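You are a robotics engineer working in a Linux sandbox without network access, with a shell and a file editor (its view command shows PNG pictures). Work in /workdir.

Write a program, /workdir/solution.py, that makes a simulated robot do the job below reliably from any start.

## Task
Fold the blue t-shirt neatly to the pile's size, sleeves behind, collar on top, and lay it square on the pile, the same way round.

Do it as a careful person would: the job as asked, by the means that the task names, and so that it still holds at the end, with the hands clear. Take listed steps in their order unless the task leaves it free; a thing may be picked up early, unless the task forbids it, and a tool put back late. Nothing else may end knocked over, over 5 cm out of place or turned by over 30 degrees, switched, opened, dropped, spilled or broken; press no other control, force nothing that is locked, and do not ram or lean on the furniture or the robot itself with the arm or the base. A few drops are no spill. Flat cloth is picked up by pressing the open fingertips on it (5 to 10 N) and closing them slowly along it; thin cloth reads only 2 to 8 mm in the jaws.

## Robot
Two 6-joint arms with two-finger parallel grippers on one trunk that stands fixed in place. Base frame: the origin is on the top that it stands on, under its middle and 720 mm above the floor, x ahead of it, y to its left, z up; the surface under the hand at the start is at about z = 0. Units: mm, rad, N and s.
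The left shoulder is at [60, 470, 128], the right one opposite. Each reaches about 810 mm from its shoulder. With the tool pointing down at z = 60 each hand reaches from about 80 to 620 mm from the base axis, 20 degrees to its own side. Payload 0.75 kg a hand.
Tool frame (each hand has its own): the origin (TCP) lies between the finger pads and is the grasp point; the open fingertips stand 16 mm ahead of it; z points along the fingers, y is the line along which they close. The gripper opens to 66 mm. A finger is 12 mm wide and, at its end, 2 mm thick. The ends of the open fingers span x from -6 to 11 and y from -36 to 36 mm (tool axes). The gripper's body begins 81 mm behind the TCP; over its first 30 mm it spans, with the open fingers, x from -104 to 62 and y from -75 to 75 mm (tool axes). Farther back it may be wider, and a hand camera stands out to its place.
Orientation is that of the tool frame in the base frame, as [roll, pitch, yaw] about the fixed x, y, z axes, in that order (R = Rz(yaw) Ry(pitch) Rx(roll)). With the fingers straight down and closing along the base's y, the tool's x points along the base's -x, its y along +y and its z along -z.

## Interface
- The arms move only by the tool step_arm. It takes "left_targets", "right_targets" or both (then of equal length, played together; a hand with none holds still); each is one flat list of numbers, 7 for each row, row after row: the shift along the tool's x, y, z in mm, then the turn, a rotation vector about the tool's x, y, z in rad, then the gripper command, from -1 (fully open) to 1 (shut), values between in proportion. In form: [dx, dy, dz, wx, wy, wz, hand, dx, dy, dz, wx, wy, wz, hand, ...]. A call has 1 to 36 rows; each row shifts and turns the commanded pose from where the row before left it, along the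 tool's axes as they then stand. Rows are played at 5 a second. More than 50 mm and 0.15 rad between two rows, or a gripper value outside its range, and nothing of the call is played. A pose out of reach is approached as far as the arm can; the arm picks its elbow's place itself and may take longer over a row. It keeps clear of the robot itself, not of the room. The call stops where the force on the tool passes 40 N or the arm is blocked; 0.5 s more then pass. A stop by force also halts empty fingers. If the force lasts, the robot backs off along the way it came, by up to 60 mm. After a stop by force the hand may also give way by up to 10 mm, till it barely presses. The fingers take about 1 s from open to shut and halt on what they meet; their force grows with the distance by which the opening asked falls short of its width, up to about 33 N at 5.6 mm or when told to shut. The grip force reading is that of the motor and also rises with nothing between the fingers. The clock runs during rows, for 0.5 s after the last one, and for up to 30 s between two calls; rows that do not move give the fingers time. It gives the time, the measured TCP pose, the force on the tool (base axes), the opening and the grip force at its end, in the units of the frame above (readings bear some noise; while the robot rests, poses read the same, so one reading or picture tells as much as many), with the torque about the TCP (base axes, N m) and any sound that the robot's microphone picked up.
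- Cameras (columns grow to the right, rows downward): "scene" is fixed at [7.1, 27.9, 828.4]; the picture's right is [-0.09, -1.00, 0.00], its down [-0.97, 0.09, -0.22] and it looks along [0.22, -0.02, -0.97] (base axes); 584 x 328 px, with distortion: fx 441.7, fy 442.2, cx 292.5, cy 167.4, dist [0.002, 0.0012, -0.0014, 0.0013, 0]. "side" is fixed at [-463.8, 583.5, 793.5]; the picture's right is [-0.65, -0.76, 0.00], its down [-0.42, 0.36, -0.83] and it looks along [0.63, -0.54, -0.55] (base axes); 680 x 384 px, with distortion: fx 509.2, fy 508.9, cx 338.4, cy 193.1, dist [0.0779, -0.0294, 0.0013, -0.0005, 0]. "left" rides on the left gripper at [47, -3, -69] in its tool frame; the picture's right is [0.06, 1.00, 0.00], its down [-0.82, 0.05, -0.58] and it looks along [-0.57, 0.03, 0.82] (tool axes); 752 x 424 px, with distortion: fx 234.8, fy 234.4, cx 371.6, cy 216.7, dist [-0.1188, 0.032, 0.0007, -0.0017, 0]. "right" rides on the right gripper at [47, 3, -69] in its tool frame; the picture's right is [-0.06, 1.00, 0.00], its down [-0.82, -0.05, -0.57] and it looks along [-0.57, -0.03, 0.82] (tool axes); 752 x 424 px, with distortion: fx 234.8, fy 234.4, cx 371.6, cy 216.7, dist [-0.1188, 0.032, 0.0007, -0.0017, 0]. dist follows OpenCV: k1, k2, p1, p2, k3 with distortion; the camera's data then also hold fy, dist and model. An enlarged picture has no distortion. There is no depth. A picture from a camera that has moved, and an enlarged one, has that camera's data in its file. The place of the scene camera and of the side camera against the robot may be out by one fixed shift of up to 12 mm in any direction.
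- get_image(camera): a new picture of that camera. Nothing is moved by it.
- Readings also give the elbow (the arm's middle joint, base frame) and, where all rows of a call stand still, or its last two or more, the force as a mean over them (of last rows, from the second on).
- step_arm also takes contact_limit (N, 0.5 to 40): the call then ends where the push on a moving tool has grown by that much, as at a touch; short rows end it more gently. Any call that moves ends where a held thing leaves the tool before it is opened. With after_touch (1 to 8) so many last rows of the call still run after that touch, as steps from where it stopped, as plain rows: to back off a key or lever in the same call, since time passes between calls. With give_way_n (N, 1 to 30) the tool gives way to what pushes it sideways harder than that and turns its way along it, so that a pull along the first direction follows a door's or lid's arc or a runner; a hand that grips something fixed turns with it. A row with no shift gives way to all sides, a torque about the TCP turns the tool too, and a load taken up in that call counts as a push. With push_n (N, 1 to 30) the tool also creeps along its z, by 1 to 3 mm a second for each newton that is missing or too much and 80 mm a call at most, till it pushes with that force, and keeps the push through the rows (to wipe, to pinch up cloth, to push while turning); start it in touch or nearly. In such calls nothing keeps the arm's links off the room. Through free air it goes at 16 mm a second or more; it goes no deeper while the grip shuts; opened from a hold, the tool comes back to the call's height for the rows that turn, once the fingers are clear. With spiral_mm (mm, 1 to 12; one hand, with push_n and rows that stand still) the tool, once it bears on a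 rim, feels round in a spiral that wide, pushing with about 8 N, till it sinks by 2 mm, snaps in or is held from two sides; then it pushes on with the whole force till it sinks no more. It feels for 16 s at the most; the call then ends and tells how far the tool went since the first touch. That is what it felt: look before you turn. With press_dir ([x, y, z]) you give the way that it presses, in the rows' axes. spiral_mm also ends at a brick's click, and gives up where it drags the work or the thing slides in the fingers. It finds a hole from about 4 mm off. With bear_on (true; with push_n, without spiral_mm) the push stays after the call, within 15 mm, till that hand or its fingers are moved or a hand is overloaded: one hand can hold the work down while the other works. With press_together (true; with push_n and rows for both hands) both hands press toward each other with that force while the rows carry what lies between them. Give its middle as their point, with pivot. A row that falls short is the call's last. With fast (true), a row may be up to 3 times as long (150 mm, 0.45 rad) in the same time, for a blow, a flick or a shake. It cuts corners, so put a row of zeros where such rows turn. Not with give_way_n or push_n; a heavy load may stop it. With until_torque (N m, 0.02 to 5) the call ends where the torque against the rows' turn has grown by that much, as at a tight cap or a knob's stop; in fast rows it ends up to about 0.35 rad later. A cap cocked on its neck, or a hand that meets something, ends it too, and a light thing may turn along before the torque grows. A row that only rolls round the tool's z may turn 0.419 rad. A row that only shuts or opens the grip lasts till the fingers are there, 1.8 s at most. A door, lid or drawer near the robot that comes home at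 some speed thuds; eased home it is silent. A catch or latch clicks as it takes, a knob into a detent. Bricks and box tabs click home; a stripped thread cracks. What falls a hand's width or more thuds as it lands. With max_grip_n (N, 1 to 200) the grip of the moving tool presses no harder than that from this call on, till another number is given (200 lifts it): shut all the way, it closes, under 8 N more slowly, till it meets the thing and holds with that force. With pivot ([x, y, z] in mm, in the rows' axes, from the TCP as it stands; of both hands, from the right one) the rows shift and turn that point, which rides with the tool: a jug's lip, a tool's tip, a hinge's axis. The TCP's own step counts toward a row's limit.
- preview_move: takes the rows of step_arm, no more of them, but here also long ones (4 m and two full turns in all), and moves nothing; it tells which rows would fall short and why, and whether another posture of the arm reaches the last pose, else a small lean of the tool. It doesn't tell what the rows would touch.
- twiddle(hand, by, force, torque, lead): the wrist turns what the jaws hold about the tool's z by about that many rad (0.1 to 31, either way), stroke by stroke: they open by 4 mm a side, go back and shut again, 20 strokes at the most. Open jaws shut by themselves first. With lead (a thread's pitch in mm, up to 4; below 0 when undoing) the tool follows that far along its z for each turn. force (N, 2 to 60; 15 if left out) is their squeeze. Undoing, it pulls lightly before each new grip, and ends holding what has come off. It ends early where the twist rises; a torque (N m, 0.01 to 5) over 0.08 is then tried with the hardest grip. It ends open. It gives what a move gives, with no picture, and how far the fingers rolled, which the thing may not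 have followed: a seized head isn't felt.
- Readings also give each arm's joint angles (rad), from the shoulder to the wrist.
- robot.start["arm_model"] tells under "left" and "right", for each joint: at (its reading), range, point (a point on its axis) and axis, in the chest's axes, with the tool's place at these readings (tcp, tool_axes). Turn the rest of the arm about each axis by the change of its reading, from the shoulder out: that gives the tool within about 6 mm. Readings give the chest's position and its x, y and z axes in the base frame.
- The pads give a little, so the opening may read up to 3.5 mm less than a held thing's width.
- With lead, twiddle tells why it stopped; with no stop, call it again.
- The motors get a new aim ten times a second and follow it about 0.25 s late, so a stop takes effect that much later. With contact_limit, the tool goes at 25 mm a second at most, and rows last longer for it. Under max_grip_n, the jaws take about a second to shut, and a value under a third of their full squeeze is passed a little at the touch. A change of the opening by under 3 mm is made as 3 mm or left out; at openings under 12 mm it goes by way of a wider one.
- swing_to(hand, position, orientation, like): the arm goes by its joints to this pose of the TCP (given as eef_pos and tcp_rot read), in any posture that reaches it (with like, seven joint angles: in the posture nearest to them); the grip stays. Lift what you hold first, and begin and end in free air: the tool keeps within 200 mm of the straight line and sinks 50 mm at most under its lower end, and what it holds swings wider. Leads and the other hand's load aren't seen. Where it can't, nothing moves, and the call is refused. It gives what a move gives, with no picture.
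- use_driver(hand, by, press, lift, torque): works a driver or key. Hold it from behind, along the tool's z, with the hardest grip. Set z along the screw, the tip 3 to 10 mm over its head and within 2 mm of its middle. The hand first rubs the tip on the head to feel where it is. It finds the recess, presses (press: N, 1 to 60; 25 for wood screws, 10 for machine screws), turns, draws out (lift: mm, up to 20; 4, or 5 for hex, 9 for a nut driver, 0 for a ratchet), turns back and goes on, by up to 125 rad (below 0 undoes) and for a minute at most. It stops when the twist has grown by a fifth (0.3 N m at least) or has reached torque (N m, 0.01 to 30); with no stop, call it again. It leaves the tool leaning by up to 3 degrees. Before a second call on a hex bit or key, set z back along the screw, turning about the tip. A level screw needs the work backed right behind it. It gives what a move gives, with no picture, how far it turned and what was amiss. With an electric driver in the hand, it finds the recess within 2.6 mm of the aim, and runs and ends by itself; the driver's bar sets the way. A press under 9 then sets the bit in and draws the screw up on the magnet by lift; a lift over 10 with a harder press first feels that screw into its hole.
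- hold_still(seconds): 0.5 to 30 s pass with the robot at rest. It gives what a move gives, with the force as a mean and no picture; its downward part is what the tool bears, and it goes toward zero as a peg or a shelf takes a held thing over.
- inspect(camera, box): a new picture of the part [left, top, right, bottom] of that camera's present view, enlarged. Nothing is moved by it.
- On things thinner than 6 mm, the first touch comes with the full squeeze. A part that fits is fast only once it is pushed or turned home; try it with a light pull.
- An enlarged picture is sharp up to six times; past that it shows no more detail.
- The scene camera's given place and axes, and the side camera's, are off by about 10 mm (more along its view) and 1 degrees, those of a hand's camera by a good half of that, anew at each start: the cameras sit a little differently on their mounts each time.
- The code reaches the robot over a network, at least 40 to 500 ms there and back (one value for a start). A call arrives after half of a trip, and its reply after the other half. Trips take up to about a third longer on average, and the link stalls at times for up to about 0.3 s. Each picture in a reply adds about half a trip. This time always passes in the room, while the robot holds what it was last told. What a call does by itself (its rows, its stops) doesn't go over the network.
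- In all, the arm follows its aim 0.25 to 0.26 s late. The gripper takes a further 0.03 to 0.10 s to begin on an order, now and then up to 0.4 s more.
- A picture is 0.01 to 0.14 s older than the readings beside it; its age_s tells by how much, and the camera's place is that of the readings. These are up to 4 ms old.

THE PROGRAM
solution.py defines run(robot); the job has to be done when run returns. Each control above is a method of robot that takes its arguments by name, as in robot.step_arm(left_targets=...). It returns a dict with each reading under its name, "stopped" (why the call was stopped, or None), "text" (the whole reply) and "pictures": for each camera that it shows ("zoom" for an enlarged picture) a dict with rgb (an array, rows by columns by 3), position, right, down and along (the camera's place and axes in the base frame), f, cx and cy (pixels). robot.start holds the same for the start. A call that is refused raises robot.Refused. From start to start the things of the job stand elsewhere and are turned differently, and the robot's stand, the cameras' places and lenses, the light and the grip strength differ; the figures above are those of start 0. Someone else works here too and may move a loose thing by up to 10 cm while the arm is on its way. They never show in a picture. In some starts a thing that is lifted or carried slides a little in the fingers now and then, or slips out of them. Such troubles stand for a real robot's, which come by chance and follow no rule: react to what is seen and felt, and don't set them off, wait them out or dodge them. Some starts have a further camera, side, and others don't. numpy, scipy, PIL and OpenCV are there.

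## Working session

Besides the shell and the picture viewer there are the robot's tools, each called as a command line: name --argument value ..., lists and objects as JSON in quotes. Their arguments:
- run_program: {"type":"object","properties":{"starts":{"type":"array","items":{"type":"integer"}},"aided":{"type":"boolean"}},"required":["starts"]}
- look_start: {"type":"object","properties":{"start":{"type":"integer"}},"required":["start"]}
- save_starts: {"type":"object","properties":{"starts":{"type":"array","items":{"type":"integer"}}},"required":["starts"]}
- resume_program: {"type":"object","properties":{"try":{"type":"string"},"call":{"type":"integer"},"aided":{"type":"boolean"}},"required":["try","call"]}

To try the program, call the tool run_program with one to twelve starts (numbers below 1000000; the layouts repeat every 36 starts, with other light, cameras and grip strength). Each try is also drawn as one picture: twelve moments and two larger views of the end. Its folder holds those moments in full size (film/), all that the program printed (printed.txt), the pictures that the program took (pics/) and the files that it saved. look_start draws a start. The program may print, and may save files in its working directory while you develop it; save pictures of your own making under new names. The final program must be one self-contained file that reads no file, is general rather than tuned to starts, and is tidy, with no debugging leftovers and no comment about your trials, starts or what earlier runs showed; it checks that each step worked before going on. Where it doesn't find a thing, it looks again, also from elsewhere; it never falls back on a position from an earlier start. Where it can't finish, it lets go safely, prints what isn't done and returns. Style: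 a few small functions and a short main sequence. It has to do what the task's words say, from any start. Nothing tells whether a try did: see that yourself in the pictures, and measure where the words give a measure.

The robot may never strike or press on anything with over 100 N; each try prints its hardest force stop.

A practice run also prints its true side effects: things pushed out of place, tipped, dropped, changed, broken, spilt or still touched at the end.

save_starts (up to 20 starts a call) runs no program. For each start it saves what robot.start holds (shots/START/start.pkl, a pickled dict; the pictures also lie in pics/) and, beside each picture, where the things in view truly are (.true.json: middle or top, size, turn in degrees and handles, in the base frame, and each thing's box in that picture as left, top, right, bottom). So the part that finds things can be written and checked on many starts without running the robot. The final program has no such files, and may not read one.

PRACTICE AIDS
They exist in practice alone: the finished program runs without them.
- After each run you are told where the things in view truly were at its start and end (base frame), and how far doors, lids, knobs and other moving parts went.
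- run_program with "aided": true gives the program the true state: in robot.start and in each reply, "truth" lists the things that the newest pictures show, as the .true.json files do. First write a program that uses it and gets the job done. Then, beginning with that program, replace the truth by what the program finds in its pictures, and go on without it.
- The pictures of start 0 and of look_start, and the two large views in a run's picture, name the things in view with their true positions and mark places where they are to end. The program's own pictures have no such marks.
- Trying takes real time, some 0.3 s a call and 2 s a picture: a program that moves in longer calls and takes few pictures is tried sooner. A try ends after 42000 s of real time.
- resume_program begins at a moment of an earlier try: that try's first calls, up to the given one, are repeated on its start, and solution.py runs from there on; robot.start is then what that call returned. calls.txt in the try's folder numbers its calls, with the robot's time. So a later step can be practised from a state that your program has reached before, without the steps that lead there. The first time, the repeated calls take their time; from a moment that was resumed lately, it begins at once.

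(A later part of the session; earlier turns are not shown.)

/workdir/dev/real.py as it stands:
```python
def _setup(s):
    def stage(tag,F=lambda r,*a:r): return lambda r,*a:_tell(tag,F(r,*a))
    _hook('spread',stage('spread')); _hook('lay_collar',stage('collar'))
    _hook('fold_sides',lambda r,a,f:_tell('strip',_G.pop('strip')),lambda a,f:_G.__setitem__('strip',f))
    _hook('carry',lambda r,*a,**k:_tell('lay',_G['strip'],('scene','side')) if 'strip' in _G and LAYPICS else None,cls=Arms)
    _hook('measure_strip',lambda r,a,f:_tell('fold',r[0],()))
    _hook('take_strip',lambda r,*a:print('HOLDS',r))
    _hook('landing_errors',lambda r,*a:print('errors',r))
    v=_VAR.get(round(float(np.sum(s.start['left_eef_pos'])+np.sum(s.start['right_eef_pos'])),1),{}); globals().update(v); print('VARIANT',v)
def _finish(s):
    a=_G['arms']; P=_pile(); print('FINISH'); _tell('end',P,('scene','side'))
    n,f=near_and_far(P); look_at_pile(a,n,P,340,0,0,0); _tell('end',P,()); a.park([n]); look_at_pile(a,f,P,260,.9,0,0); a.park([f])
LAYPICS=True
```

```bash
cd /workdir/dev; cat -n core.py | sed -n 420,830p
```

```text
   420	    def __init__(self, arms, name, colour, z):
   421	        self.name, self.z = name, z
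   422	        self.camera = self.picture = arms.robot.get_image(camera=name)["pictures"][name]
   423	        self.rgb = cv2.GaussianBlur(self.picture["rgb"].astype(np.float32), (0, 0), 0.8)
   424	        self.clear = np.ones(self.rgb.shape[:2], np.uint8)
   425	        if name in HANDS:
   426	            self.read_pose = arms.read_pose(name)
   427	            arms.mounts[name] += mount_error(self.picture, self.read_pose, arms.opening(name))
   428	            self.place_camera(arms)
   429	            finger = np.array([(-16, -16), (10, -12), (330, 30), (450, 30), (450, 330), (60, 330), (-18, 25)])
   430	            for side, tip in zip((-1, 1), project(self.camera, fingertips(arms.pose(name), arms.opening(name)))):
   431	                cv2.fillPoly(self.clear, [np.int32(tip + finger * (side, 1))], 0)
   432	        self.evidence = np.float32(colour(self) * self.clear)
   433	
   434	    def place_camera(self, arms):
   435	        """Allow for what is known by now of the joints' offsets and of the camera's mount."""
   436	        position, rotation = displaced(self.name, self.read_pose, arms.offsets[self.name])
   437	        turn, mount = rotation * self.read_pose[1].inv(), np.median(arms.mounts[self.name] or [(0, 0, 0)], 0)
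   438	        axes = {axis: turn.apply(self.picture[axis]) for axis in ("right", "down", "along")}
   439	        from_tool = turn.apply(self.picture["position"] - self.read_pose[0]) + rotation.apply(mount)
   440	        self.camera = dict(self.picture, position=position + from_tool, **axes)
   441	
   442	    def __call__(self, xy):
   443	        pixels = project(self.camera, np.concatenate([xy, np.full_like(xy[..., :1], self.z)], -1))
   444	        return cv2.remap(self.evidence, pixels.astype(np.float32), None, cv2.INTER_LINEAR)
   445	
   446	
   447	def square(half, cell):
   448	    line = np.arange(-int(half / cell), int(half / cell) + 1) * float(cell)
   449	    return np.stack(np.meshgrid(line, line), -1)
   450	
   451	
   452	def fit(view, outline, frame, spot, size, reach, span, cell=2):
   453	    """Shift frame by up to reach and turn it by up to span till the outline, within size of its
   454	    point spot, suits the view best. Gives that frame and the share of the outline that agrees."""
   455	    grid = square(max(size), cell)
   456	    inside = np.zeros(grid.shape[:2], np.uint8)
   457	    cv2.fillPoly(inside, [np.int32(((np.array(outline) - spot) / cell + len(grid) // 2) * 16)], 1, shift=4)
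   458	    depth = cell * (cv2.distanceTransform(inside, cv2.DIST_L2, 5) - cv2.distanceTransform(1 - inside, cv2.DIST_L2, 5))
   459	    window = np.clip(3 - 3 * np.linalg.norm(grid / size, axis=2), 0, 1)
   460	    weights = np.float32(np.sign(depth) * np.exp(-(np.clip(depth, -99, 99) / 22) ** 2) * window)
   461	    best, search = (frame, -1), square(max(size) + reach, cell) + spot
   462	    for turn in np.linspace(-span, span, 2 * int(span / 0.045) + 1):
   463	        tried = frame.pinned(spot, frame.at(spot), turn)
   464	        scores = cv2.matchTemplate(view(tried.at(search)), weights, cv2.TM_CCORR) / np.abs(weights).sum()
   465	        _, score, _, at = cv2.minMaxLoc(scores)
   466	        if score > best[1]:
   467	            best = tried.pinned(spot, tried.at(spot + (np.array(at) - len(scores) // 2) * cell)), score
   468	    return best
   469	
   470	
   471	def edge(view, start, way, reach=150):
   472	    """The distance from start along way at which the colour ends."""
   473	    distances = np.arange(0.0, reach)
   474	    band = start + distances[:, None, None] * way + np.arange(-12, 13, 3)[:, None] * left_of(way)
   475	    return distances[np.argmax(np.cumsum(view(band).mean(1)))]
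   476	
   477	
   478	def home_in(arms, hand, grip, frame):
   479	    """Bring a hand down over a grip, fitting its outline anew on the way; gives the goal for the pinch."""
   480	    arms.rise([hand], 150)
   481	    for z, doubt in ((150, grip.doubt), (105, (26, 0.15)), (62, (12, 0))):
   482	        facing = frame.at(grip.facing) - frame.origin
   483	        arms.move({hand: aim(frame.at(grip.point), z, heading(facing), facing * grip.lean, OPEN)})
   484	        frame, score = fit(View(arms, hand, blue, grip.z), grip.outline, frame, grip.spot, grip.size, *doubt)
   485	        if score < 0.4:
   486	            raise Trouble(grip.name + " was not found")
   487	    return aim(frame.at(grip.point), 45, heading(facing), facing * grip.lean, grip.jaws)
   488	
   489	
   490	def look_down(arms, hand, point, along, colour, z, height):
   491	    """The view of a point on the level z from a hand that faces along or against the given way."""
   492	    facing = unit(wrap(heading(along), heading(point - ARM_ROOT[hand][:2]), np.pi))
   493	    arms.rise([hand], z + 75)
   494	    arms.move({hand: aim(point + (32 - 0.21 * height) * facing, max(z + height, arms.goal[hand][2]),
   495	                         heading(facing), (0, 0), OPEN)}, {hand: aim(z=z + height)})
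   496	    return View(arms, hand, colour, z)
   497	
   498	
   499	def middle_across(arms, hand, point, along, height=60):
   500	    """The middle of the folded shirt beside point, its width there and the view."""
   501	    view = look_down(arms, hand, point, along, blue, 8, height)
   502	    left, right = (edge(view, point, side * left_of(along)) for side in (1, -1))
   503	    return point + left_of(along) * (left - right) / 2, left + right, view
   504	
   505	
   506	def find_end(arms, hand, tip, out):
   507	    """The middle of the folded shirt's end that points along out."""
   508	    for height in (140, 75):
   509	        middle, _, view = middle_across(arms, hand, tip - 35 * out, out, height)
   510	        tip = middle + out * (edge(view, middle - 30 * out, out) - 30)
   511	    return tip
   512	
   513	
   514	def find_heap(arms):
   515	    """The crumpled shirt's frame, as the first camera that sees it well has it."""
   516	    for name in ("scene", *HANDS):
   517	        view = View(arms, name, blue, 12)
   518	        heap, score = fit(view, HEAP, Frame((100, 0), np.pi / 2), (120, -15), (190, 150), 300, np.pi, 4)
   519	        if score > 0.5:
   520	            return heap
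   521	    raise Trouble("the crumpled shirt was not found")
   522	
   523	
   524	def fit_pile(view, frame, reach, span):
   525	    return fit(view, PILE, frame, (0, 0), (170, 190), reach, span, 4)
   526	
   527	
   528	def look_at_pile(arms, hand, pile, distance, outward, sideways, turn, colour=pale, z=RIM_LEVEL):
   529	    """Aim a hand's camera at the pile and give its view."""
   530	    out = unit(heading(pile.origin - ARM_ROOT[hand][:2]))
   531	    yaw = heading(out) + turn * SIDE[hand]
   532	    lean = outward * out + sideways * SIDE[hand] * left_of(out) - 0.19 * unit(yaw)
   533	    tcp = (*pile.origin, RIM_LEVEL) - orientation(lean, yaw).apply((47 - 0.19 * distance, 0, 0.98 * distance - 69))
   534	    arms.move({hand: aim(tcp[:2], tcp[2], yaw, lean, OPEN)})
   535	    return View(arms, hand, colour, z)
   536	
   537	
   538	def near_and_far(pile):
   539	    return HANDS if pile.origin[1] > 0 else HANDS[::-1]
   540	
   541	
   542	def rim_equations(view, seen, pile):
   543	    """For each clear bit of the rim: its factors for the arm's offsets and the pile's x, y and turn, and its gap."""
   544	    bits = [(a + (b - a) * share, left_of(unit(heading(b - a)))) for a, b in zip(RIM, RIM[1:])
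   545	            for share in np.linspace(0, 1, 2 * int(np.linalg.norm(b - a) / 12) + 1)[1::2]]
   546	    (rim, outward), steps = map(np.array, zip(*bits)), np.arange(-12, 12.1, 0.5)
   547	    sums = np.cumsum(view(seen.at(rim[:, None, :2] + outward[:, None] * (steps[:, None] - 0.25))), 1)
   548	    found = np.c_[seen.at(rim[:, :2] + outward * steps[sums.argmax(1), None]), [view.z] * len(rim)]
   549	    rim, outward = np.c_[pile.at(rim[:, :2]), rim[:, 2]], outward @ [pile.u, pile.v]
   550	    rays = found - view.camera["position"]
   551	    normals = np.c_[outward, -(rays[:, :2] * outward).sum(1) / rays[:, 2]]
   552	    shifts = [np.cross(axis, found - point) for point, axis in zip(*joints(view.name, *view.read_pose))]
   553	    shifts += [(-1, 0, 0), (0, -1, 0), np.cross(rim - (*pile.origin, 0), (0, 0, 1)), rim - found]
   554	    clear = (sums.max(1) - np.maximum(sums[:, -1], 0) > 6) & (normals[:, 2] > 0)
   555	    return np.transpose([(normals * shift).sum(1) for shift in shifts])[clear]
   556	
   557	
   558	def adjust(arms, pile, fits):
   559	    """Alter the joints' offsets and the pile's place so that the fits of all views agree, outliers apart."""
   560	    rows = []
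   561	    for view, seen in fits:
   562	        own = rim_equations(view, seen, pile)
   563	        rows.append(np.c_[own[:, :8] * (view.name == "left"), own[:, :8] * (view.name == "right"), own[:, 8:]])
   564	    factors, gaps = np.vstack(rows)[:, :-1], np.vstack(rows)[:, -1]
   565	    stiffness = np.diag((4 / np.r_[USUAL_OFFSETS, USUAL_OFFSETS, 100, 100, 1]) ** 2)
   566	    pull, weights = stiffness @ np.r_[arms.offsets["left"], arms.offsets["right"], 0, 0, 0], 1
   567	    for _ in range(10):
   568	        change = np.linalg.solve(factors.T * weights @ factors + stiffness, factors.T * weights @ gaps - pull)
   569	        weights = 1 / (1 + ((gaps - factors @ change) / 2.5) ** 2)
   570	    arms.offsets = {"left": arms.offsets["left"] + change[:8], "right": arms.offsets["right"] + change[8:16]}
   571	    return Frame(pile.origin + change[16:18], pile.angle + change[18])
   572	
   573	
   574	def reconcile(arms, views, pile):
   575	    """The pile's place by all views, which also settle which end is the collar."""
   576	    pile = max(pile, Frame(pile.origin, pile.angle + np.pi),
   577	               key=lambda frame: sum(fit_pile(view, frame, 90, 0.25)[1] for view in views))
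   578	    for doubt in ((90, 0.25), (30, 0.1), (8, 0)):
   579	        fits = [(view, *fit_pile(view, pile, *doubt)) for view in views]
   580	        pile = adjust(arms, pile, [(view, seen) for view, seen, score in fits if score > 0.2])
   581	        for view in views:
   582	            view.place_camera(arms)
   583	    return pile
   584	
   585	
   586	def survey(arms, pile):
   587	    """Look at the pile from many postures of both arms; this gives its place and the offsets of their joints."""
   588	    views = []
   589	    for hand, plan in zip(near_and_far(pile), (NEAR_VIEWS, FAR_VIEWS)):
   590	        views += [look_at_pile(arms, hand, pile, *how) for how in plan]
   591	        arms.park([hand])
   592	    return reconcile(arms, views, pile)
   593	
   594	
   595	def pile_guesses(arms):
   596	    """Likely places of the pile as the parked hands and the scene camera see them, the best first."""
   597	    fits = [fit_pile(View(arms, name, pale, RIM_LEVEL), Frame((200, 230 * side), 0), 140, np.pi)
   598	            for hand, side in SIDE.items() for name in (hand, "scene")]
   599	    return [frame for frame, _ in sorted(fits, key=lambda found: -found[1])]
   600	
   601	
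   602	def find_pile(arms):
   603	    """The pile's frame, with v toward its collar."""
   604	    for guess in pile_guesses(arms):
   605	        hand = near_and_far(guess)[0]
   606	        pile, score = fit_pile(look_at_pile(arms, hand, guess, *NEAR_VIEWS[0]), guess, 120, np.pi)
   607	        if score > 0.33:
   608	            return survey(arms, pile)
   609	        arms.park([hand])
   610	    raise Trouble("the pile was not found")
   611	
   612	
   613	def check_pile(arms, pile):
   614	    """The pile's place, found anew if it has been moved."""
   615	    hand = near_and_far(pile)[0]
   616	    seen, score = fit_pile(look_at_pile(arms, hand, pile, *NEAR_VIEWS[0]), pile, 120, 0.5)
   617	    arms.park([hand])
   618	    stayed = score > 0.25 and np.abs(pile.inside(seen.at(RIM[:, :2])) - RIM[:, :2]).max() < 13
   619	    return pile if stayed else find_pile(arms)
   620	
   621	
   622	# ---------------------------------------------------------------- folding
   623	
   624	def take(arms, frame, thickness=1, **grips):
   625	    """Find and pinch the grips that are named for the hands, looking first where frame has them."""
   626	    goals = {hand: home_in(arms, hand, grip, frame) for hand, grip in grips.items()}
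   627	    arms.pinch(goals, " and ".join(grip.name for grip in grips.values()), thickness)
   628	
   629	
   630	def spread(arms, way):
   631	    """Let the shirt hang by its cuffs and lay it face up with the hem toward x * way; the left hand lets go.
   632	    Gives the frame in which the hem is to be expected."""
   633	    x, y, early, last = (330, 68, (-48, -44), 175) if way > 0 else (160, 130, (40, 10), 140)
   634	
   635	    def hold(back, half, z, lean, **pace):
   636	        return dict({hand: aim((x - way * back, y + side * half), z, -side * np.pi / 2, (0, -side * lean))
   637	                     for hand, side in SIDE.items()}, **pace)
   638	
   639	    arms.carry(dict({hand: aim(z=100) for hand in HANDS}, step=30), hold(way * (x - 270), 160, 280, 0.5),
   640	               hold(way * (x - 270), 215, 420, 0.6))
   641	    arms.carry(hold(early[0], 220, 415, 0.6), hold(early[1], 228, 365, 0.5, step=25), hold(0, 228, 320, 0.4, step=15))
   642	    left_x = max(190, x - 225 * way)
   643	    arms.carry(hold(90, 228, 260, 0.4),
   644	               dict(left=aim((left_x, y + 228), last, lean=(0, -0.3)),
   645	                    right=aim((max(135, x - 225 * way), y - 228), last)),
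   646	               dict(left=aim((left_x, y + 210), 150 if way > 0 else 70)))
   647	    arms.let_go(["left"])
   648	    arms.move(dict(left=aim((280, y + 170), 300, jaws=OPEN)))
   649	    return Frame((0, 0), np.pi / 2 * (1 - way), way).pinned(HEM.point, (315, -42) if way > 0 else (162, 56))
   650	
   651	
   652	def lay_collar(arms, way):
   653	    """Hang the shirt by cuff and hem and lay its collar part flat; the right hand lets go.
   654	    Gives the frame in which the shoulder is to be expected."""
   655	    y, cuff = (-200, (180, 120)) if way > 0 else (0, (160, 105))
   656	
   657	    def spot(ahead, left):
   658	        return 282 + way * ahead, y + left
   659	
   660	    arms.carry(dict(left=aim(z=100), right=aim(z=200), step=30),
   661	               dict(left=aim((270 + 40 * way, y + 170), 400, -np.pi / 2 * (1 + way / 2), (0, -0.3)),
   662	                    right=aim((270 - 40 * way, y - 70), 300, np.pi / 2 * (1 + way / 2), (0, 0.2))),
   663	               dict(left=aim(spot(-70, 215), 530, -np.pi / 2, (0, 0)),
   664	                    right=aim(spot(-70, -90), 430, np.pi / 2 * (1 + way), (0, 0))),
   665	               dict(left=aim(spot(-165, 198), 480), right=aim(spot(-160, -120), 405), step=25))
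   666	    arms.carry(dict(left=aim(spot(-140, 216), 365), right=aim(spot(-130, -100), 290)),
   667	               dict(left=aim(spot(-20, 360), 150), right=aim(spot(*cuff), 70)), step=35)
   668	    arms.let_go(["right"])
   669	    return Frame((0, 0), np.pi / 2 + 0.3 * way, way).pinned(SHOULDER.point, spot(80, 44))
   670	
   671	
   672	def free_place(pile, way):
   673	    """Where the long folded strip can lie clear of the pile, in reach of both hands."""
   674	    angle, middle, shift = (1.47, (287, -85), (0, -1)) if way > 0 else (2.1, (290, 55), (0.3, 1))
   675	    rim = pile.at(square(1, 0.2).reshape(-1, 2) * (95, 112))
   676	    for distance in range(0, 200, 5):
   677	        strip = Frame(middle + distance * np.array(shift), angle, way)
   678	        if (np.abs(strip.inside(rim)) > (139, 223)).any(1).all():
   679	            return strip.pinned((0, STRIP_LENGTH / 2), strip.origin)
   680	    raise Trouble("there is no room beside the pile")
   681	
   682	
   683	def landing_errors(arms, strip):
   684	    """For each hand: how much farther along u than planned the first side's edge has come to lie."""
   685	    planned = {"right": (60 - 8 * strip.flip, 112), "left": (-25 - 5 * strip.flip, 400)}
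   686	    return {hand: np.clip(edge(View(arms, hand, blue, 3), strip.at((u - 35, v)), strip.u, 70) - 35, -20, 20)
   687	            for hand, (u, v) in planned.items()}
   688	
   689	
   690	def fold_sides(arms, strip):
   691	    """Hang the shirt by one side and lay it down to and fro, so that both sides come to lie under it.
   692	    The way back is suited to where the first side has landed."""
   693	    errors = dict.fromkeys(HANDS, 0)
   694	
   695	    def hold(u, z, lean=0.0, **pace):
   696	        """The wider pinch at the hem has used up more cloth, so that hand keeps nearer to where the cloth lands."""
   697	        places = {"right": (u, SHOULDER.point[1] - 3, z),
   698	                  "left": (u - 14 * lean, HEM.point[1] + 3, z - 10 + 20 * lean)}
   699	        goals = {}
   700	        for hand, (u, v, z) in places.items():
   701	            facing = -strip.v * SIDE[hand]
   702	            goals[hand] = aim(strip.at((u + 1.1 * errors[hand], v)), z * (1 + errors[hand] / 380), heading(facing),
   703	                              0.15 * facing - lean * strip.u)
   704	        return dict(goals, **pace)
   705	
   706	    y = arms.goal["left"][1]
   707	    arms.carry(dict(left=aim(z=200), right=aim(z=100), step=30),
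   708	               dict(left=aim((280, y - 12), 390, -np.pi / 2, (0, -0.2)),
   709	                    right=aim((280, y - 382), 390, np.pi / 2, (0, 0.2))),
   710	               hold(131, 369))
   711	    arms.carry(hold(131, 369, rows=3), hold(27, 304), step=30)
   712	    arms.carry(hold(-73, 226), hold(-104, 191), step=30)
   713	    errors = landing_errors(arms, strip)
   714	    arms.carry(hold(-107, 187), hold(-87, 177), hold(-50, 152, 0.1), hold(4, 120, 0.3), hold(44, 90, 0.5), step=25)
   715	    arms.carry(hold(77, 54, 0.5), hold(92, 26, 0.5, step=12), step=25)
   716	    arms.let_go(HANDS, away=strip.u * 12)
   717	
   718	
   719	def measure_strip(arms, strip):
   720	    """The strip's frame, with its origin where it is to be doubled, and its width there."""
   721	    collar = find_end(arms, "right", strip.at((0, 4)), -strip.v)
   722	    arms.park(["right"])
   723	    hem = find_end(arms, "left", strip.at((0, STRIP_LENGTH)), strip.v)
   724	    if abs(np.linalg.norm(hem - collar) - STRIP_LENGTH) > 70:
   725	        raise Trouble("the shirt does not lie flat with its sides folded")
   726	    along = unit(heading(hem - collar))
   727	    expected = collar + along * (FOLDED_LENGTH - 2)
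   728	    middle, width, _ = middle_across(arms, "left", expected, along)
   729	    arms.park(["left"])
   730	    if abs(width - STRIP_WIDTH) > 30:
   731	        middle, width = expected, STRIP_WIDTH
   732	    return Frame(middle, heading(-along)), width
   733	
   734	
   735	def astride(frame, holds, v, z, lifted=0.0, jaws=KEEP, **pace):
   736	    """Goals for both hands, facing each other across the v axis of frame and shifted together into reach.
   737	    holds has the u of each hand's fingertips and its lean; the second hand leans more if it has to make room.
   738	    As the strip is lifted (0 to 1), both lean farther inward, which keeps its sides from swinging open."""
   739	    goals, least = {}, 0
   740	    for hand, (u, lean) in holds.items():
   741	        inward = -np.sign(u) * frame.u
   742	        goals[hand] = aim(frame.at((u, v)), z, heading(inward), inward * max(lean + 0.2 * lifted, least), jaws)
   743	        taken = nearest_lean(hand, goals[hand])
   744	        goals[hand][:3] += tilt(taken).apply((0, 0, TO_TIPS))
   745	        least = 1.2 - taken @ inward
   746	    shift = sum(into_reach(hand, goal[:2], goal[2]) for hand, goal in goals.items())
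   747	    for goal in goals.values():
   748	        goal[:2] += shift
   749	    return dict(goals, **pace)
   750	
   751	
   752	def take_strip(arms, fold, width, near, far):
   753	    """Pinch the strip where each side lies under it. The hand from the pile's side leans as little as lets it face
   754	    squarely across. Gives the holds as they have come out, drawn a little apart."""
   755	    half = np.clip(42 + 0.6 * (width - STRIP_WIDTH), 39, 52)
   756	    for lean in (0.31, 0.37, 0.43, 0.49, 0.55):
   757	        holds = {far: (-half, 0.89), near: (half, lean)}
   758	        goals = astride(fold, holds, 0, 32, jaws=62)
   759	        if abs(wrap(levelled(near, goals[near])[3] - goals[near][3])) < 0.1:
   760	            break
   761	    arms.move(astride(fold, holds, 0, 190), astride(fold, holds, 0, 70))
   762	    arms.pinch(goals, "the strip", thickness=4.2, force=9, farther=-7)
   763	    for hand, (u, lean) in holds.items():
   764	        position, rotation = arms.pose(hand)
   765	        holds[hand] = fold.inside((position + rotation.apply((0, 0, TO_TIPS)))[:2])[0] + 3 * np.sign(u), lean
   766	    return holds
   767	
   768	
   769	def lay_on_pile(arms, fold, width, pile, way):
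   770	    """Lift the strip across its middle, so that it hangs doubled, and lay it down from the collar on.
   771	    The collar end swings toward the side that was folded last, so the path is turned a little against that."""
   772	    holds = take_strip(arms, fold, width, *near_and_far(pile))
   773	    fold_end = (0, -FOLDED_LENGTH / 2)
   774	    pile = pile.pinned(fold_end, pile.at(fold_end), -0.04 * way)
   775	    first, last = fold.at((0, 110 if pile.v[0] > 0 else 0)), pile.at((0, 154))
   776	    high, turn = PILE_TOP + FOLDED_LENGTH + 14, wrap(pile.angle - fold.angle)
   777	    arms.carry(astride(fold, holds, 10, 82, step=25),
   778	               *[astride(Frame(first + (last - first) * share, fold.angle + turn * share), holds, 0, high, share)
   779	                 for share in np.linspace(0, 1, 5)], step=30)
   780	    for v, z, lifted in ((152, 221, 1), (139, 208, 1), (80, 176, 1), (-20, 81, 0.6), (-77, 37, 0), (-94, 26, 0)):
   781	        arms.true_up_together()
   782	        arms.carry(astride(pile, holds, v, PILE_TOP + z, lifted, rows=3), step=25)
   783	    arms.let_go(HANDS, away=-pile.v * 15)
   784	
   785	
   786	def check_result(arms, pile):
   787	    """Look at the folded shirt from above and compare its size and edges with the pile's."""
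   788	    arms.park()
   789	    view = look_at_pile(arms, near_and_far(pile)[0], pile, *NEAR_VIEWS[0], blue, PILE_TOP + 15)
   790	    for way, size in zip((pile.u, pile.v), PILE_SIZE):
   791	        starts = pile.origin + np.outer((-55, 0, 55), left_of(way))
   792	        gaps = [max(edge(view, start, side * way) for start in starts) - size / 2 for side in (-1, 1)]
   793	        if np.abs([*gaps, sum(gaps)]).max() > 25:
   794	            raise Trouble("the shirt does not lie within 25 mm of the pile's size and edges")
   795	
   796	
   797	def fold_shirt(arms):
   798	    """The whole job. way is 1 where the shirt's hem is to be spread away from the robot, and -1 where toward it."""
   799	    arms.park()
   800	    pile = find_pile(arms)
   801	    heap = find_heap(arms)
   802	    way = -np.sign(heap.u[1])
   803	    take(arms, heap, left=CUFFS[int(way < 0)], right=CUFFS[int(way > 0)])
   804	    take(arms, spread(arms, way), thickness=2.65, left=HEM)
   805	    take(arms, lay_collar(arms, way), right=SHOULDER)
   806	    strip = free_place(pile, way)
   807	    fold_sides(arms, strip)
   808	    fold, width = measure_strip(arms, strip)
   809	    pile = check_pile(arms, pile)
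   810	    lay_on_pile(arms, fold, width, pile, way)
   811	    check_result(arms, pile)
   812	
   813	
   814	def run(robot):
   815	    arms = Arms(robot)
   816	    try:
   817	        fold_shirt(arms)
   818	    except (Trouble, robot.Refused) as trouble:
   819	        print("Not done:", trouble)
   820	        with suppress(Trouble, robot.Refused):
   821	            arms.put_down()
   822	    with suppress(Trouble, robot.Refused):
   823	        arms.park()
```

```bash
cd /workdir; cat dev/mk.py; cat dev/pt.py
```

```text
"mk.py 'starts:dict' ... -> dev solution with per-start variants"
import sys,pickle,numpy as np
V={}
for a in sys.argv[1:]:
    ks,d=a.split(':',1)
    for k in ks.split(','):
        s=pickle.load(open(f'/workdir/shots/{k}/start.pkl','rb')); V.setdefault(round(float(np.sum(s['left_eef_pos'])+np.sum(s['right_eef_pos'])),1),{}).update(eval('dict(%s)'%d))
open('/workdir/solution.py','w').write(''.join(open(f).read() for f in('core.py','spy.py','real.py'))+'_VAR=%r\n'%V)
"patch helpers"
class F:
    def __init__(s,p): s.p=p; s.t=open(p).read()
    def rep(s,a,b):
        assert s.t.count(a)==1,(s.t.count(a),a); s.t=s.t.replace(a,b)
    def between(s,a,b,new):
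        assert s.t.count(a)==1,(s.t.count(a),a); i=s.t.index(a); j=s.t.index(b,i+1); s.t=s.t[:i]+new+s.t[j:]
    def save(s): open(s.p,'w').write(s.t)
```

```bash
cd /workdir/dev; diff core.py core_v12.py && echo same; cat spy.py real.py; cat kc.py; cat tb.py; cat ly.py; ls ../runs | tail -30
```

```text
same


# ======================= dev only =======================
import sys as _sys, time as _time, pickle as _pickle, traceback as _tb
np.set_printoptions(suppress=True,precision=1,linewidth=200)
_LOG=open('log.txt','w'); _REC=[]; _G={}
def print(*a):
    _LOG.write(' '.join(map(str,a))+'\n'); _LOG.flush()
_BODY=np.array([[x,y,z] for x in np.linspace(-104,62,6) for y in np.linspace(-75,75,5) for z in(-81,-111)]+[[x,y,z] for x in(47,85) for y in(-22,22) for z in(-55,-100)]+[[x,y,z] for x in(-30,30) for y in(-30,30) for z in(-160,-200,-230)]+[[0,y,z] for y in(-36,36) for z in(-40,16)])
_W={}
def _where():
    f=_sys._getframe(2); n=[]
    while f and f.f_code.co_name not in('run','_run'):
        if f.f_code.co_name not in('move','carry','picture','__init__','<dictcomp>','<listcomp>','_w','<lambda>','fold_shirt','carry_exactly'): n.append(f.f_code.co_name)
        f=f.f_back
    return '.'.join(n[::-1])
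def _warn(tag,poses):
    P={h:p+R.apply(_BODY) for h,(p,R) in poses.items()}; d={'hands':np.linalg.norm(P['left'][:,None]-P['right'],axis=2).min()-30}
    for h,Q in P.items():
        x=np.interp(Q[:,2],[100,420],[0,-100]); d['pole'+h[0]]=(np.hypot(Q[:,0]-x,Q[:,1])-np.where(Q[:,2]<105,48,22)).min()-20
        d['window'+h[0]]=570-Q[:,0].max(); d['base'+h[0]]=np.linalg.norm((Q-ARM_ROOT[h])[:,:2],axis=1).min()-70
    for k,v in d.items():
        if v<_W.get((tag,k),0): _W[tag,k]=v
class Spy:
    def __init__(s,robot): s.r=robot; s.start=robot.start; s.Refused=robot.Refused; s.truth=robot.start.get('truth'); s.n=0; s.dry=type(robot).__name__=='Fake'
    def step_arm(s,**a):
        tag=_where(); t0=_time.time(); A=_G['arms']; r=s.r.step_arm(**a); s.n+=1
        print('%d %s wall %.0f clock %s %s'%(s.n,tag,_time.time()-t0,r.get('clock'),r['stopped'] or ''))
        for h in HANDS:
            if h+'_targets' in a:
                R=Rotation.from_euler('xyz',r[h+'_tcp_rot']); M=R.as_matrix()
                print('    %s cmd %s off %s rot %s tilt %.0f cross %.0f F %s w %.1f gf %.0f'%(h[0],A.sent[h][0].round(),r[h+'_eef_pos']-A.sent[h][0],np.degrees((R*A.sent[h][1].inv()).as_rotvec()),np.degrees(np.arccos(np.clip(-M[2,2],-1,1))),np.degrees(np.arcsin(M[2,1])),r[h+'_force'],r[h+'_gripper_width'],r[h+'_grip_force']))
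        x=[e for e in r['text'].split('chest axes')[1].split('\n')[1:] if e.strip()]+[e for e in r['text'].split('clock')[0].split('\n') if e.strip() and not s.dry]
        if x and x!=_G.get('x'): print('    TEXT',' '.join(x)[:400])
        _G['x']=x; _REC.append((tag,{k:v for k,v in r.items() if k not in('text','pictures')},dict(A.goal)))
        return r
    def get_image(s,camera):
        r=s.r.get_image(camera=camera); s.n+=1
        if r.get('truth'): s.truth=r['truth']
        _REC.append(('pic '+camera,{k:v for k,v in r['pictures'][camera].items() if k!='rgb'},r.get('truth'),_where())); return r
    def __getattr__(s,k): return getattr(s.r,k)
def _shirt():
    T=[t for t in _G['spy'].truth or [] if 'blue' in t['name']]; return T[0] if T else None
def _pile():
    if _G['spy'].dry and 'pile' not in _G: _G['pile']=Frame((75,215),np.radians(151))
    T=sorted([t for t in _G['spy'].truth or [] if 'folded' in t['name']],key=lambda t:-t['centre'][2])
    if T and T[0]['centre'][2]>25: _G['pile']=Frame(T[0]['centre'][:2],np.radians(T[0]['yaw']+90))
    return _G.get('pile')
def _tell(tag,F=None,cams=('scene',)):
    for c in cams:
        if c!='side' or c in _G['spy'].start['pictures']: _G['spy'].get_image(camera=c)
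    t=_shirt()
    if t: print('  TRUTH',tag,[[*(F.inside(p[:2]) if F else np.array(p[:2])).round().astype(int).tolist(),int(p[2])] for p in(*t['own_corners'],t['neck'])],'top',t['top_z'],'corners',[(F.inside(p[:2]) if F else np.array(p[:2])).round().astype(int).tolist() for p in t['corners']])
def _hook(name,after=None,before=None,cls=None):
    f=getattr(cls,name) if cls else globals()[name]
    def _w(*a,**k):
        if before: before(*a,**k)
        r=f(*a,**k); q=after(r,*a,**k) if after else None
        return r if q is None else q
    setattr(cls,name,_w) if cls else globals().__setitem__(name,_w)
def _fit(r,view,outline,frame,spot,*a):
    if _G.get('quiet'): _G['quiet'].append(r[1]); return (frame,1) if _G['spy'].dry else None
    print('    FIT %.2f moved'%r[1],frame.inside(r[0].at(spot))-spot,'turn %.0f'%np.degrees(r[0].angle-frame.angle)); _REC.append(('fit',r[0].origin,r[0].angle,r[0].flip,r[1])); _G['frame']=r[0]
    if outline is PILE and _pile(): print('      vs truth',_pile().inside(r[0].at(spot))-spot,'%.0f'%np.degrees(wrap(r[0].angle-_pile().angle)))
    if _G['spy'].dry and a[1]<150: return frame,1
def _reconciled(r,arms,views,pile):
    q=np.array(_G.pop('quiet')[1:]).reshape(5,-1); print('  VOTE %.3f %.3f'%(q[0].mean(),q[1].mean()),'scores',(q[-1]*100).astype(int)); print('  MOUNT',[(len(m),np.median(m,0)) for m in arms.mounts.values() if m])
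    if _G['spy'].dry: arms.offsets={h:np.zeros(8) for h in HANDS}
    print('  OFFSETS',*[np.degrees(o) for o in arms.offsets.values()]); _REC.append(('offsets',dict(arms.offsets))); return _pilecheck('near',r)
def _pilecheck(tag,F):
    P=_pile()
    if P: print('  PILE',tag,P.inside(F.origin),'turn %.1f'%np.degrees(wrap(F.angle-P.angle)))
    _REC.append(('pile',F.origin,F.angle))
    if _G['spy'].dry: return P
_plan=Arms.plan
def _plan2(s,leg,hands,step):
    tag=_where().replace('._plan2','')
    for row in _plan(s,leg,hands,step): _warn(tag,row[1]); yield row
Arms.plan=_plan2
_hook('__init__',lambda r,s,robot:_G.__setitem__('arms',s),cls=Arms)
_hook('fit',_fit)
_hook('pile_guesses',lambda r,a:[_pilecheck('guess',g) or g for g in r])
_hook('reconcile',_reconciled,lambda *a:_G.__setitem__('quiet',[0]))
_hook('find_end',lambda r,a,h,tip,out:print('    END moved',Frame(tip,heading(out)).inside(r)) or (tip if _G['spy'].dry or _G.get('ghost') else None))
_hook('middle_across',lambda r,a,h,p,*k:print('    WIDTH',r[1]) or ((p,180,r[2]) if _G['spy'].dry or _G.get('ghost') else None))
_hook('free_place',lambda r,*a:print('  STRIP at',r.origin))
_run=run
def run(robot):
    _G['spy']=s=Spy(robot); t0=_time.time(); _pile()
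    try: _setup(s); _run(s); _finish(s)
    except Exception: print('CRASH',_tb.format_exc())
    print('WARN',' '.join('%s/%s:%d'%(*k,v) for k,v in _W.items() if v<-10)); print('total wall %.0f'%(_time.time()-t0)); _pickle.dump(_REC,open('log.pkl','wb'))
def _finish(s): pass
def _setup(s):
    def stage(tag,F=lambda r,*a:r): return lambda r,*a:_tell(tag,F(r,*a))
    _hook('spread',stage('spread')); _hook('lay_collar',stage('collar'))
    _hook('fold_sides',lambda r,a,f:_tell('strip',_G.pop('strip')),lambda a,f:_G.__setitem__('strip',f))
    _hook('carry',lambda r,*a,**k:_tell('lay',_G['strip'],('scene','side')) if 'strip' in _G and LAYPICS else None,cls=Arms)
    _hook('measure_strip',lambda r,a,f:_tell('fold',r[0],()))
    _hook('take_strip',lambda r,*a:print('HOLDS',r))
    _hook('landing_errors',lambda r,*a:print('errors',r))
    v=_VAR.get(round(float(np.sum(s.start['left_eef_pos'])+np.sum(s.start['right_eef_pos'])),1),{}); globals().update(v); print('VARIANT',v)
def _finish(s):
    a=_G['arms']; P=_pile(); print('FINISH'); _tell('end',P,('scene','side'))
    n,f=near_and_far(P); look_at_pile(a,n,P,340,0,0,0); _tell('end',P,()); a.park([n]); look_at_pile(a,f,P,260,.9,0,0); a.park([f])
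LAYPICS=True
"kinematic check of lay_on_pile over all layouts: python3 kc.py [core file] [layouts]"
import sys,json,glob,pickle
exec(open(sys.argv[1] if len(sys.argv)>1 else 'core.py').read())
np.set_printoptions(suppress=True,precision=2,linewidth=200)
def pile(k):
    T=[t for f in glob.glob(f'/workdir/shots/{k}/pics/*.true.json') for t in json.load(open(f))['things'] if 'folded' in t['name']]
    T=sorted(T,key=lambda t:-t['centre'][2])
    if T: return Frame(T[0]['centre'][:2],np.radians(T[0]['yaw']+90))
    return {33:Frame((81,218),np.radians(152))}.get(k)
class Bot:
    def __init__(s): s.start=s.r={k:v for k,v in pickle.load(open('/workdir/shots/0/start.pkl','rb')).items() if k!='pictures'}; s.r['stopped']=None; s.log={h:[] for h in HANDS}
    def step_arm(s,**a):
        for h in HANDS:
            p=np.array(s.r[h+'_eef_pos'],float); R=Rotation.from_euler('xyz',s.r[h+'_tcp_rot'])
            for r in np.reshape(a.get(h+'_targets',[]),(-1,7)):
                p=p+R.apply(r[:3]); R=R*Rotation.from_rotvec(r[3:6]); s.r[h+'_gripper_width']=max(5,33*(1-r[6])); s.r[h+'_grip_force']=25
                f=R.apply([0,0,1]); w=p-200*f; (up,),(fo,)=posture(h,w[None]); yaw=heading(w-ARM_ROOT[h]); ac=np.r_[left_of(unit(yaw)),0]
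                s.log[h].append((*p,r[6],yaw,np.arccos(fo@f),np.arctan2(f@ac,f@np.cross(ac,fo)),np.linalg.norm((w-ARM_ROOT[h])[:2]),np.linalg.norm(w-ARM_ROOT[h]),*f))
            s.r[h+'_eef_pos']=list(p); s.r[h+'_tcp_rot']=list(R.as_euler('xyz'))
        return dict(s.r)
for k in (map(int,sys.argv[2].split(',')) if len(sys.argv)>2 else range(36)):
    P=pile(k)
    if not P: print(k,'no pile'); continue
    way=-np.sign(P.v[0]); b=Bot(); A=Arms(b); A.park(); S=free_place(P,way); b.log={h:[] for h in HANDS}
    lay_on_pile(A,Frame(S.at((0,223)),S.angle+np.pi),178,P,way); o='%2d %s n%3d'%(k,'AB'[int(way>0)],len(b.log['left']))
    for h,sg in zip(HANDS[::int(way)],(-1,1)):
        L=np.array(b.log[h]); i=np.flatnonzero(L[:,3]==1); H=L[i[0]+14:i[-1]]; H=H[np.argmax(H[:,2]>280):]; j=np.flatnonzero(H[:,2]>150)[-1]; inw=np.arctan2(sg*H[:,9:11]@P.u,-H[:,11])[max(0,j-16):j]
        o+=' | pitch %.2f roll %5.2f %5.2f d %.2f yaw d %.2f r %3d far %3d lean %.2f %.2f'%(L[:,5].min(),L[:,6].min(),L[:,6].max(),np.abs(wrap(np.diff(L[:,6]))).max(),np.abs(np.diff(L[:,4])).max(),L[:,7].min(),L[:,8].max(),inw.min(),inw.max())
    print(o,'| miss %d'%np.linalg.norm(into_reach(HANDS[::int(way)][1],P.at((-60,160)),271)))
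from off import *
from pk import packet
import re
# last stage: what was gripped vs. how the packet came out (F = far side, -u; N = near side, +u)
def table(runs):
 R=[]
 for run in runs:
  for d in sorted(glob.glob(f'/workdir/runs/{run}_*'),key=lambda d:int(d.split('start')[-1])):
    k=d.split('start')[-1]; L=pickle.load(open(d+'/log.pkl','rb')); T=open(d+'/log.txt').read()
    def tr(tag):
        m=re.findall(r'TRUTH %s (\[\[.*?\]\]) top ([\d.]+) corners (.*)'%tag,T); return (np.array(eval(m[0][0])),np.array(eval(m[0][2]))) if m else None
    if not(tr('fold') and tr('end')): continue
    P=Frame(*[e[1:] for e in L if e[0]=='pile'][-1]); hs=near_and_far(P)[::-1]; O=[e[1] for e in L if e[0]=='offsets'][-1]
    I=[i for i,e in enumerate(L) if e[0].endswith('press_and_shut') and 'lay_on_pile' in e[0]]; M=[e for e in L[I[-1]:] if e[0].endswith('lay_on_pile')]
    H=eval(re.findall(r'HOLDS (.*)',T)[0].replace('np.float64','').replace('array','np.array')); H={h:(np.ravel(x[0])[0],0) for h,x in H.items()}; w=[int(float(x)) for x in re.findall(r'WIDTH ([\d.]+)',T)]
    f,e=tr('fold'),tr('end'); E,ends,_=packet(run,k); r=L[I[-1]][1]
    def pose(r,h): return displaced(h,(np.array(r[h+'_eef_pos']),Rotation.from_euler('xyz',r[h+'_tcp_rot'])),O[h])
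    def tips(r): return np.array([pose(r,h)[0]+pose(r,h)[1].apply((0,0,10)) for h in hs])
    t0=tips(r); t1=tips(M[-5][1]); c=e[1]; lo=c[c[:,1]<0]; hi=c[c[:,1]>0]; cf=f[1]; hem=np.sort(cf[cf[:,1]<0][:,0])
    row=dict(run=run,k=k,A=int(P.v[0]>0),n=len(I),wF=r[hs[0]+'_gripper_width'],wN=r[hs[1]+'_gripper_width'],w2F=M[-1][1][hs[0]+'_gripper_width'],w2N=M[-1][1][hs[1]+'_gripper_width'],uF=H[hs[0]][0],uN=H[hs[1]][0],zF=t0[0,2],zN=t0[1,2],
      span=np.linalg.norm(t0[0]-t0[1]),stretch=np.linalg.norm(t1[0]-t1[1])-np.linalg.norm(t0[0]-t0[1]),top=w[1],mid=w[4],hemF=f[0][0,0],hemN=f[0][1,0],cuffF=f[0][2,0],cuffN=f[0][3,0],neck=f[0][4,0],
      foldF=-lo[:,0].min(),foldN=lo[:,0].max(),w0=E.sum(1)[0],ws=E.sum(1)[3],open=100*[x for p in L if p[0].startswith('pic') and p[2] for x in p[2] if 'blue' in x['name']][-1]['lies_open'],dhF=f[0][0,0]-e[0][0,0],dhN=e[0][1,0]-f[0][1,0],dneck=e[0][4,0]-f[0][4,0],ztop=float(re.findall(r'TRUTH end .*? top ([\d.]+)',T)[0]))
    R.append(row)
 return R
if __name__=='__main__':
    R=table(sys.argv[1:]); pickle.dump(R,open('/tmp/tb.pkl','wb')); K=list(R[0]); print(' '.join(k[:5].rjust(5) for k in K))
    for r in sorted(R,key=lambda r:r['open']): print(' '.join(('%5.1f'%r[k] if k[:2] in('wF','wN','w2') else '%5d'%float(r[k])) for k in K))
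from off import *
import re
# cloth's marks during the to-and-fro lay-down (strip frame): far hem, held hem, far cuff, held cuff, neck
run=sys.argv[1]; A={}
for d in sorted(glob.glob(f'/workdir/runs/{run}_*'),key=lambda d:int(d.split('start')[-1])):
    k=d.split('start')[-1]; T=open(d+'/log.txt').read(); m=[np.array(eval(x)) for x in re.findall(r'TRUTH (?:lay|strip) (\[\[.*?\]\])',T)]
    P=pile_of(pics(run,k)); b=P.v[0]<0; A[k]=(b,np.array([x[[1,0,2,3,4] if b else [0,1,3,2,4]] for x in m]))
for i in map(int,sys.argv[2].split(',')):
    print('stage',i)
    for b in(0,1):
        for k,(bb,m) in A.items():
            if bb==b and len(m)>i: print('  ','AB'[b],k.rjust(2),' | '.join('%4d %4d %3d'%tuple(p) for p in m[i]))
034_start149
034_start154
034_start178
034_start216
035_start126
035_start134
035_start147
035_start153
035_start159
035_start168
035_start173
035_start176
035_start177
035_start185
035_start214
035_start252
036_start221
036_start222
036_start223
036_start224
036_start227
036_start230
036_start236
036_start238
036_start243
036_start246
036_start249
036_start251
037_start222
038_start222
```

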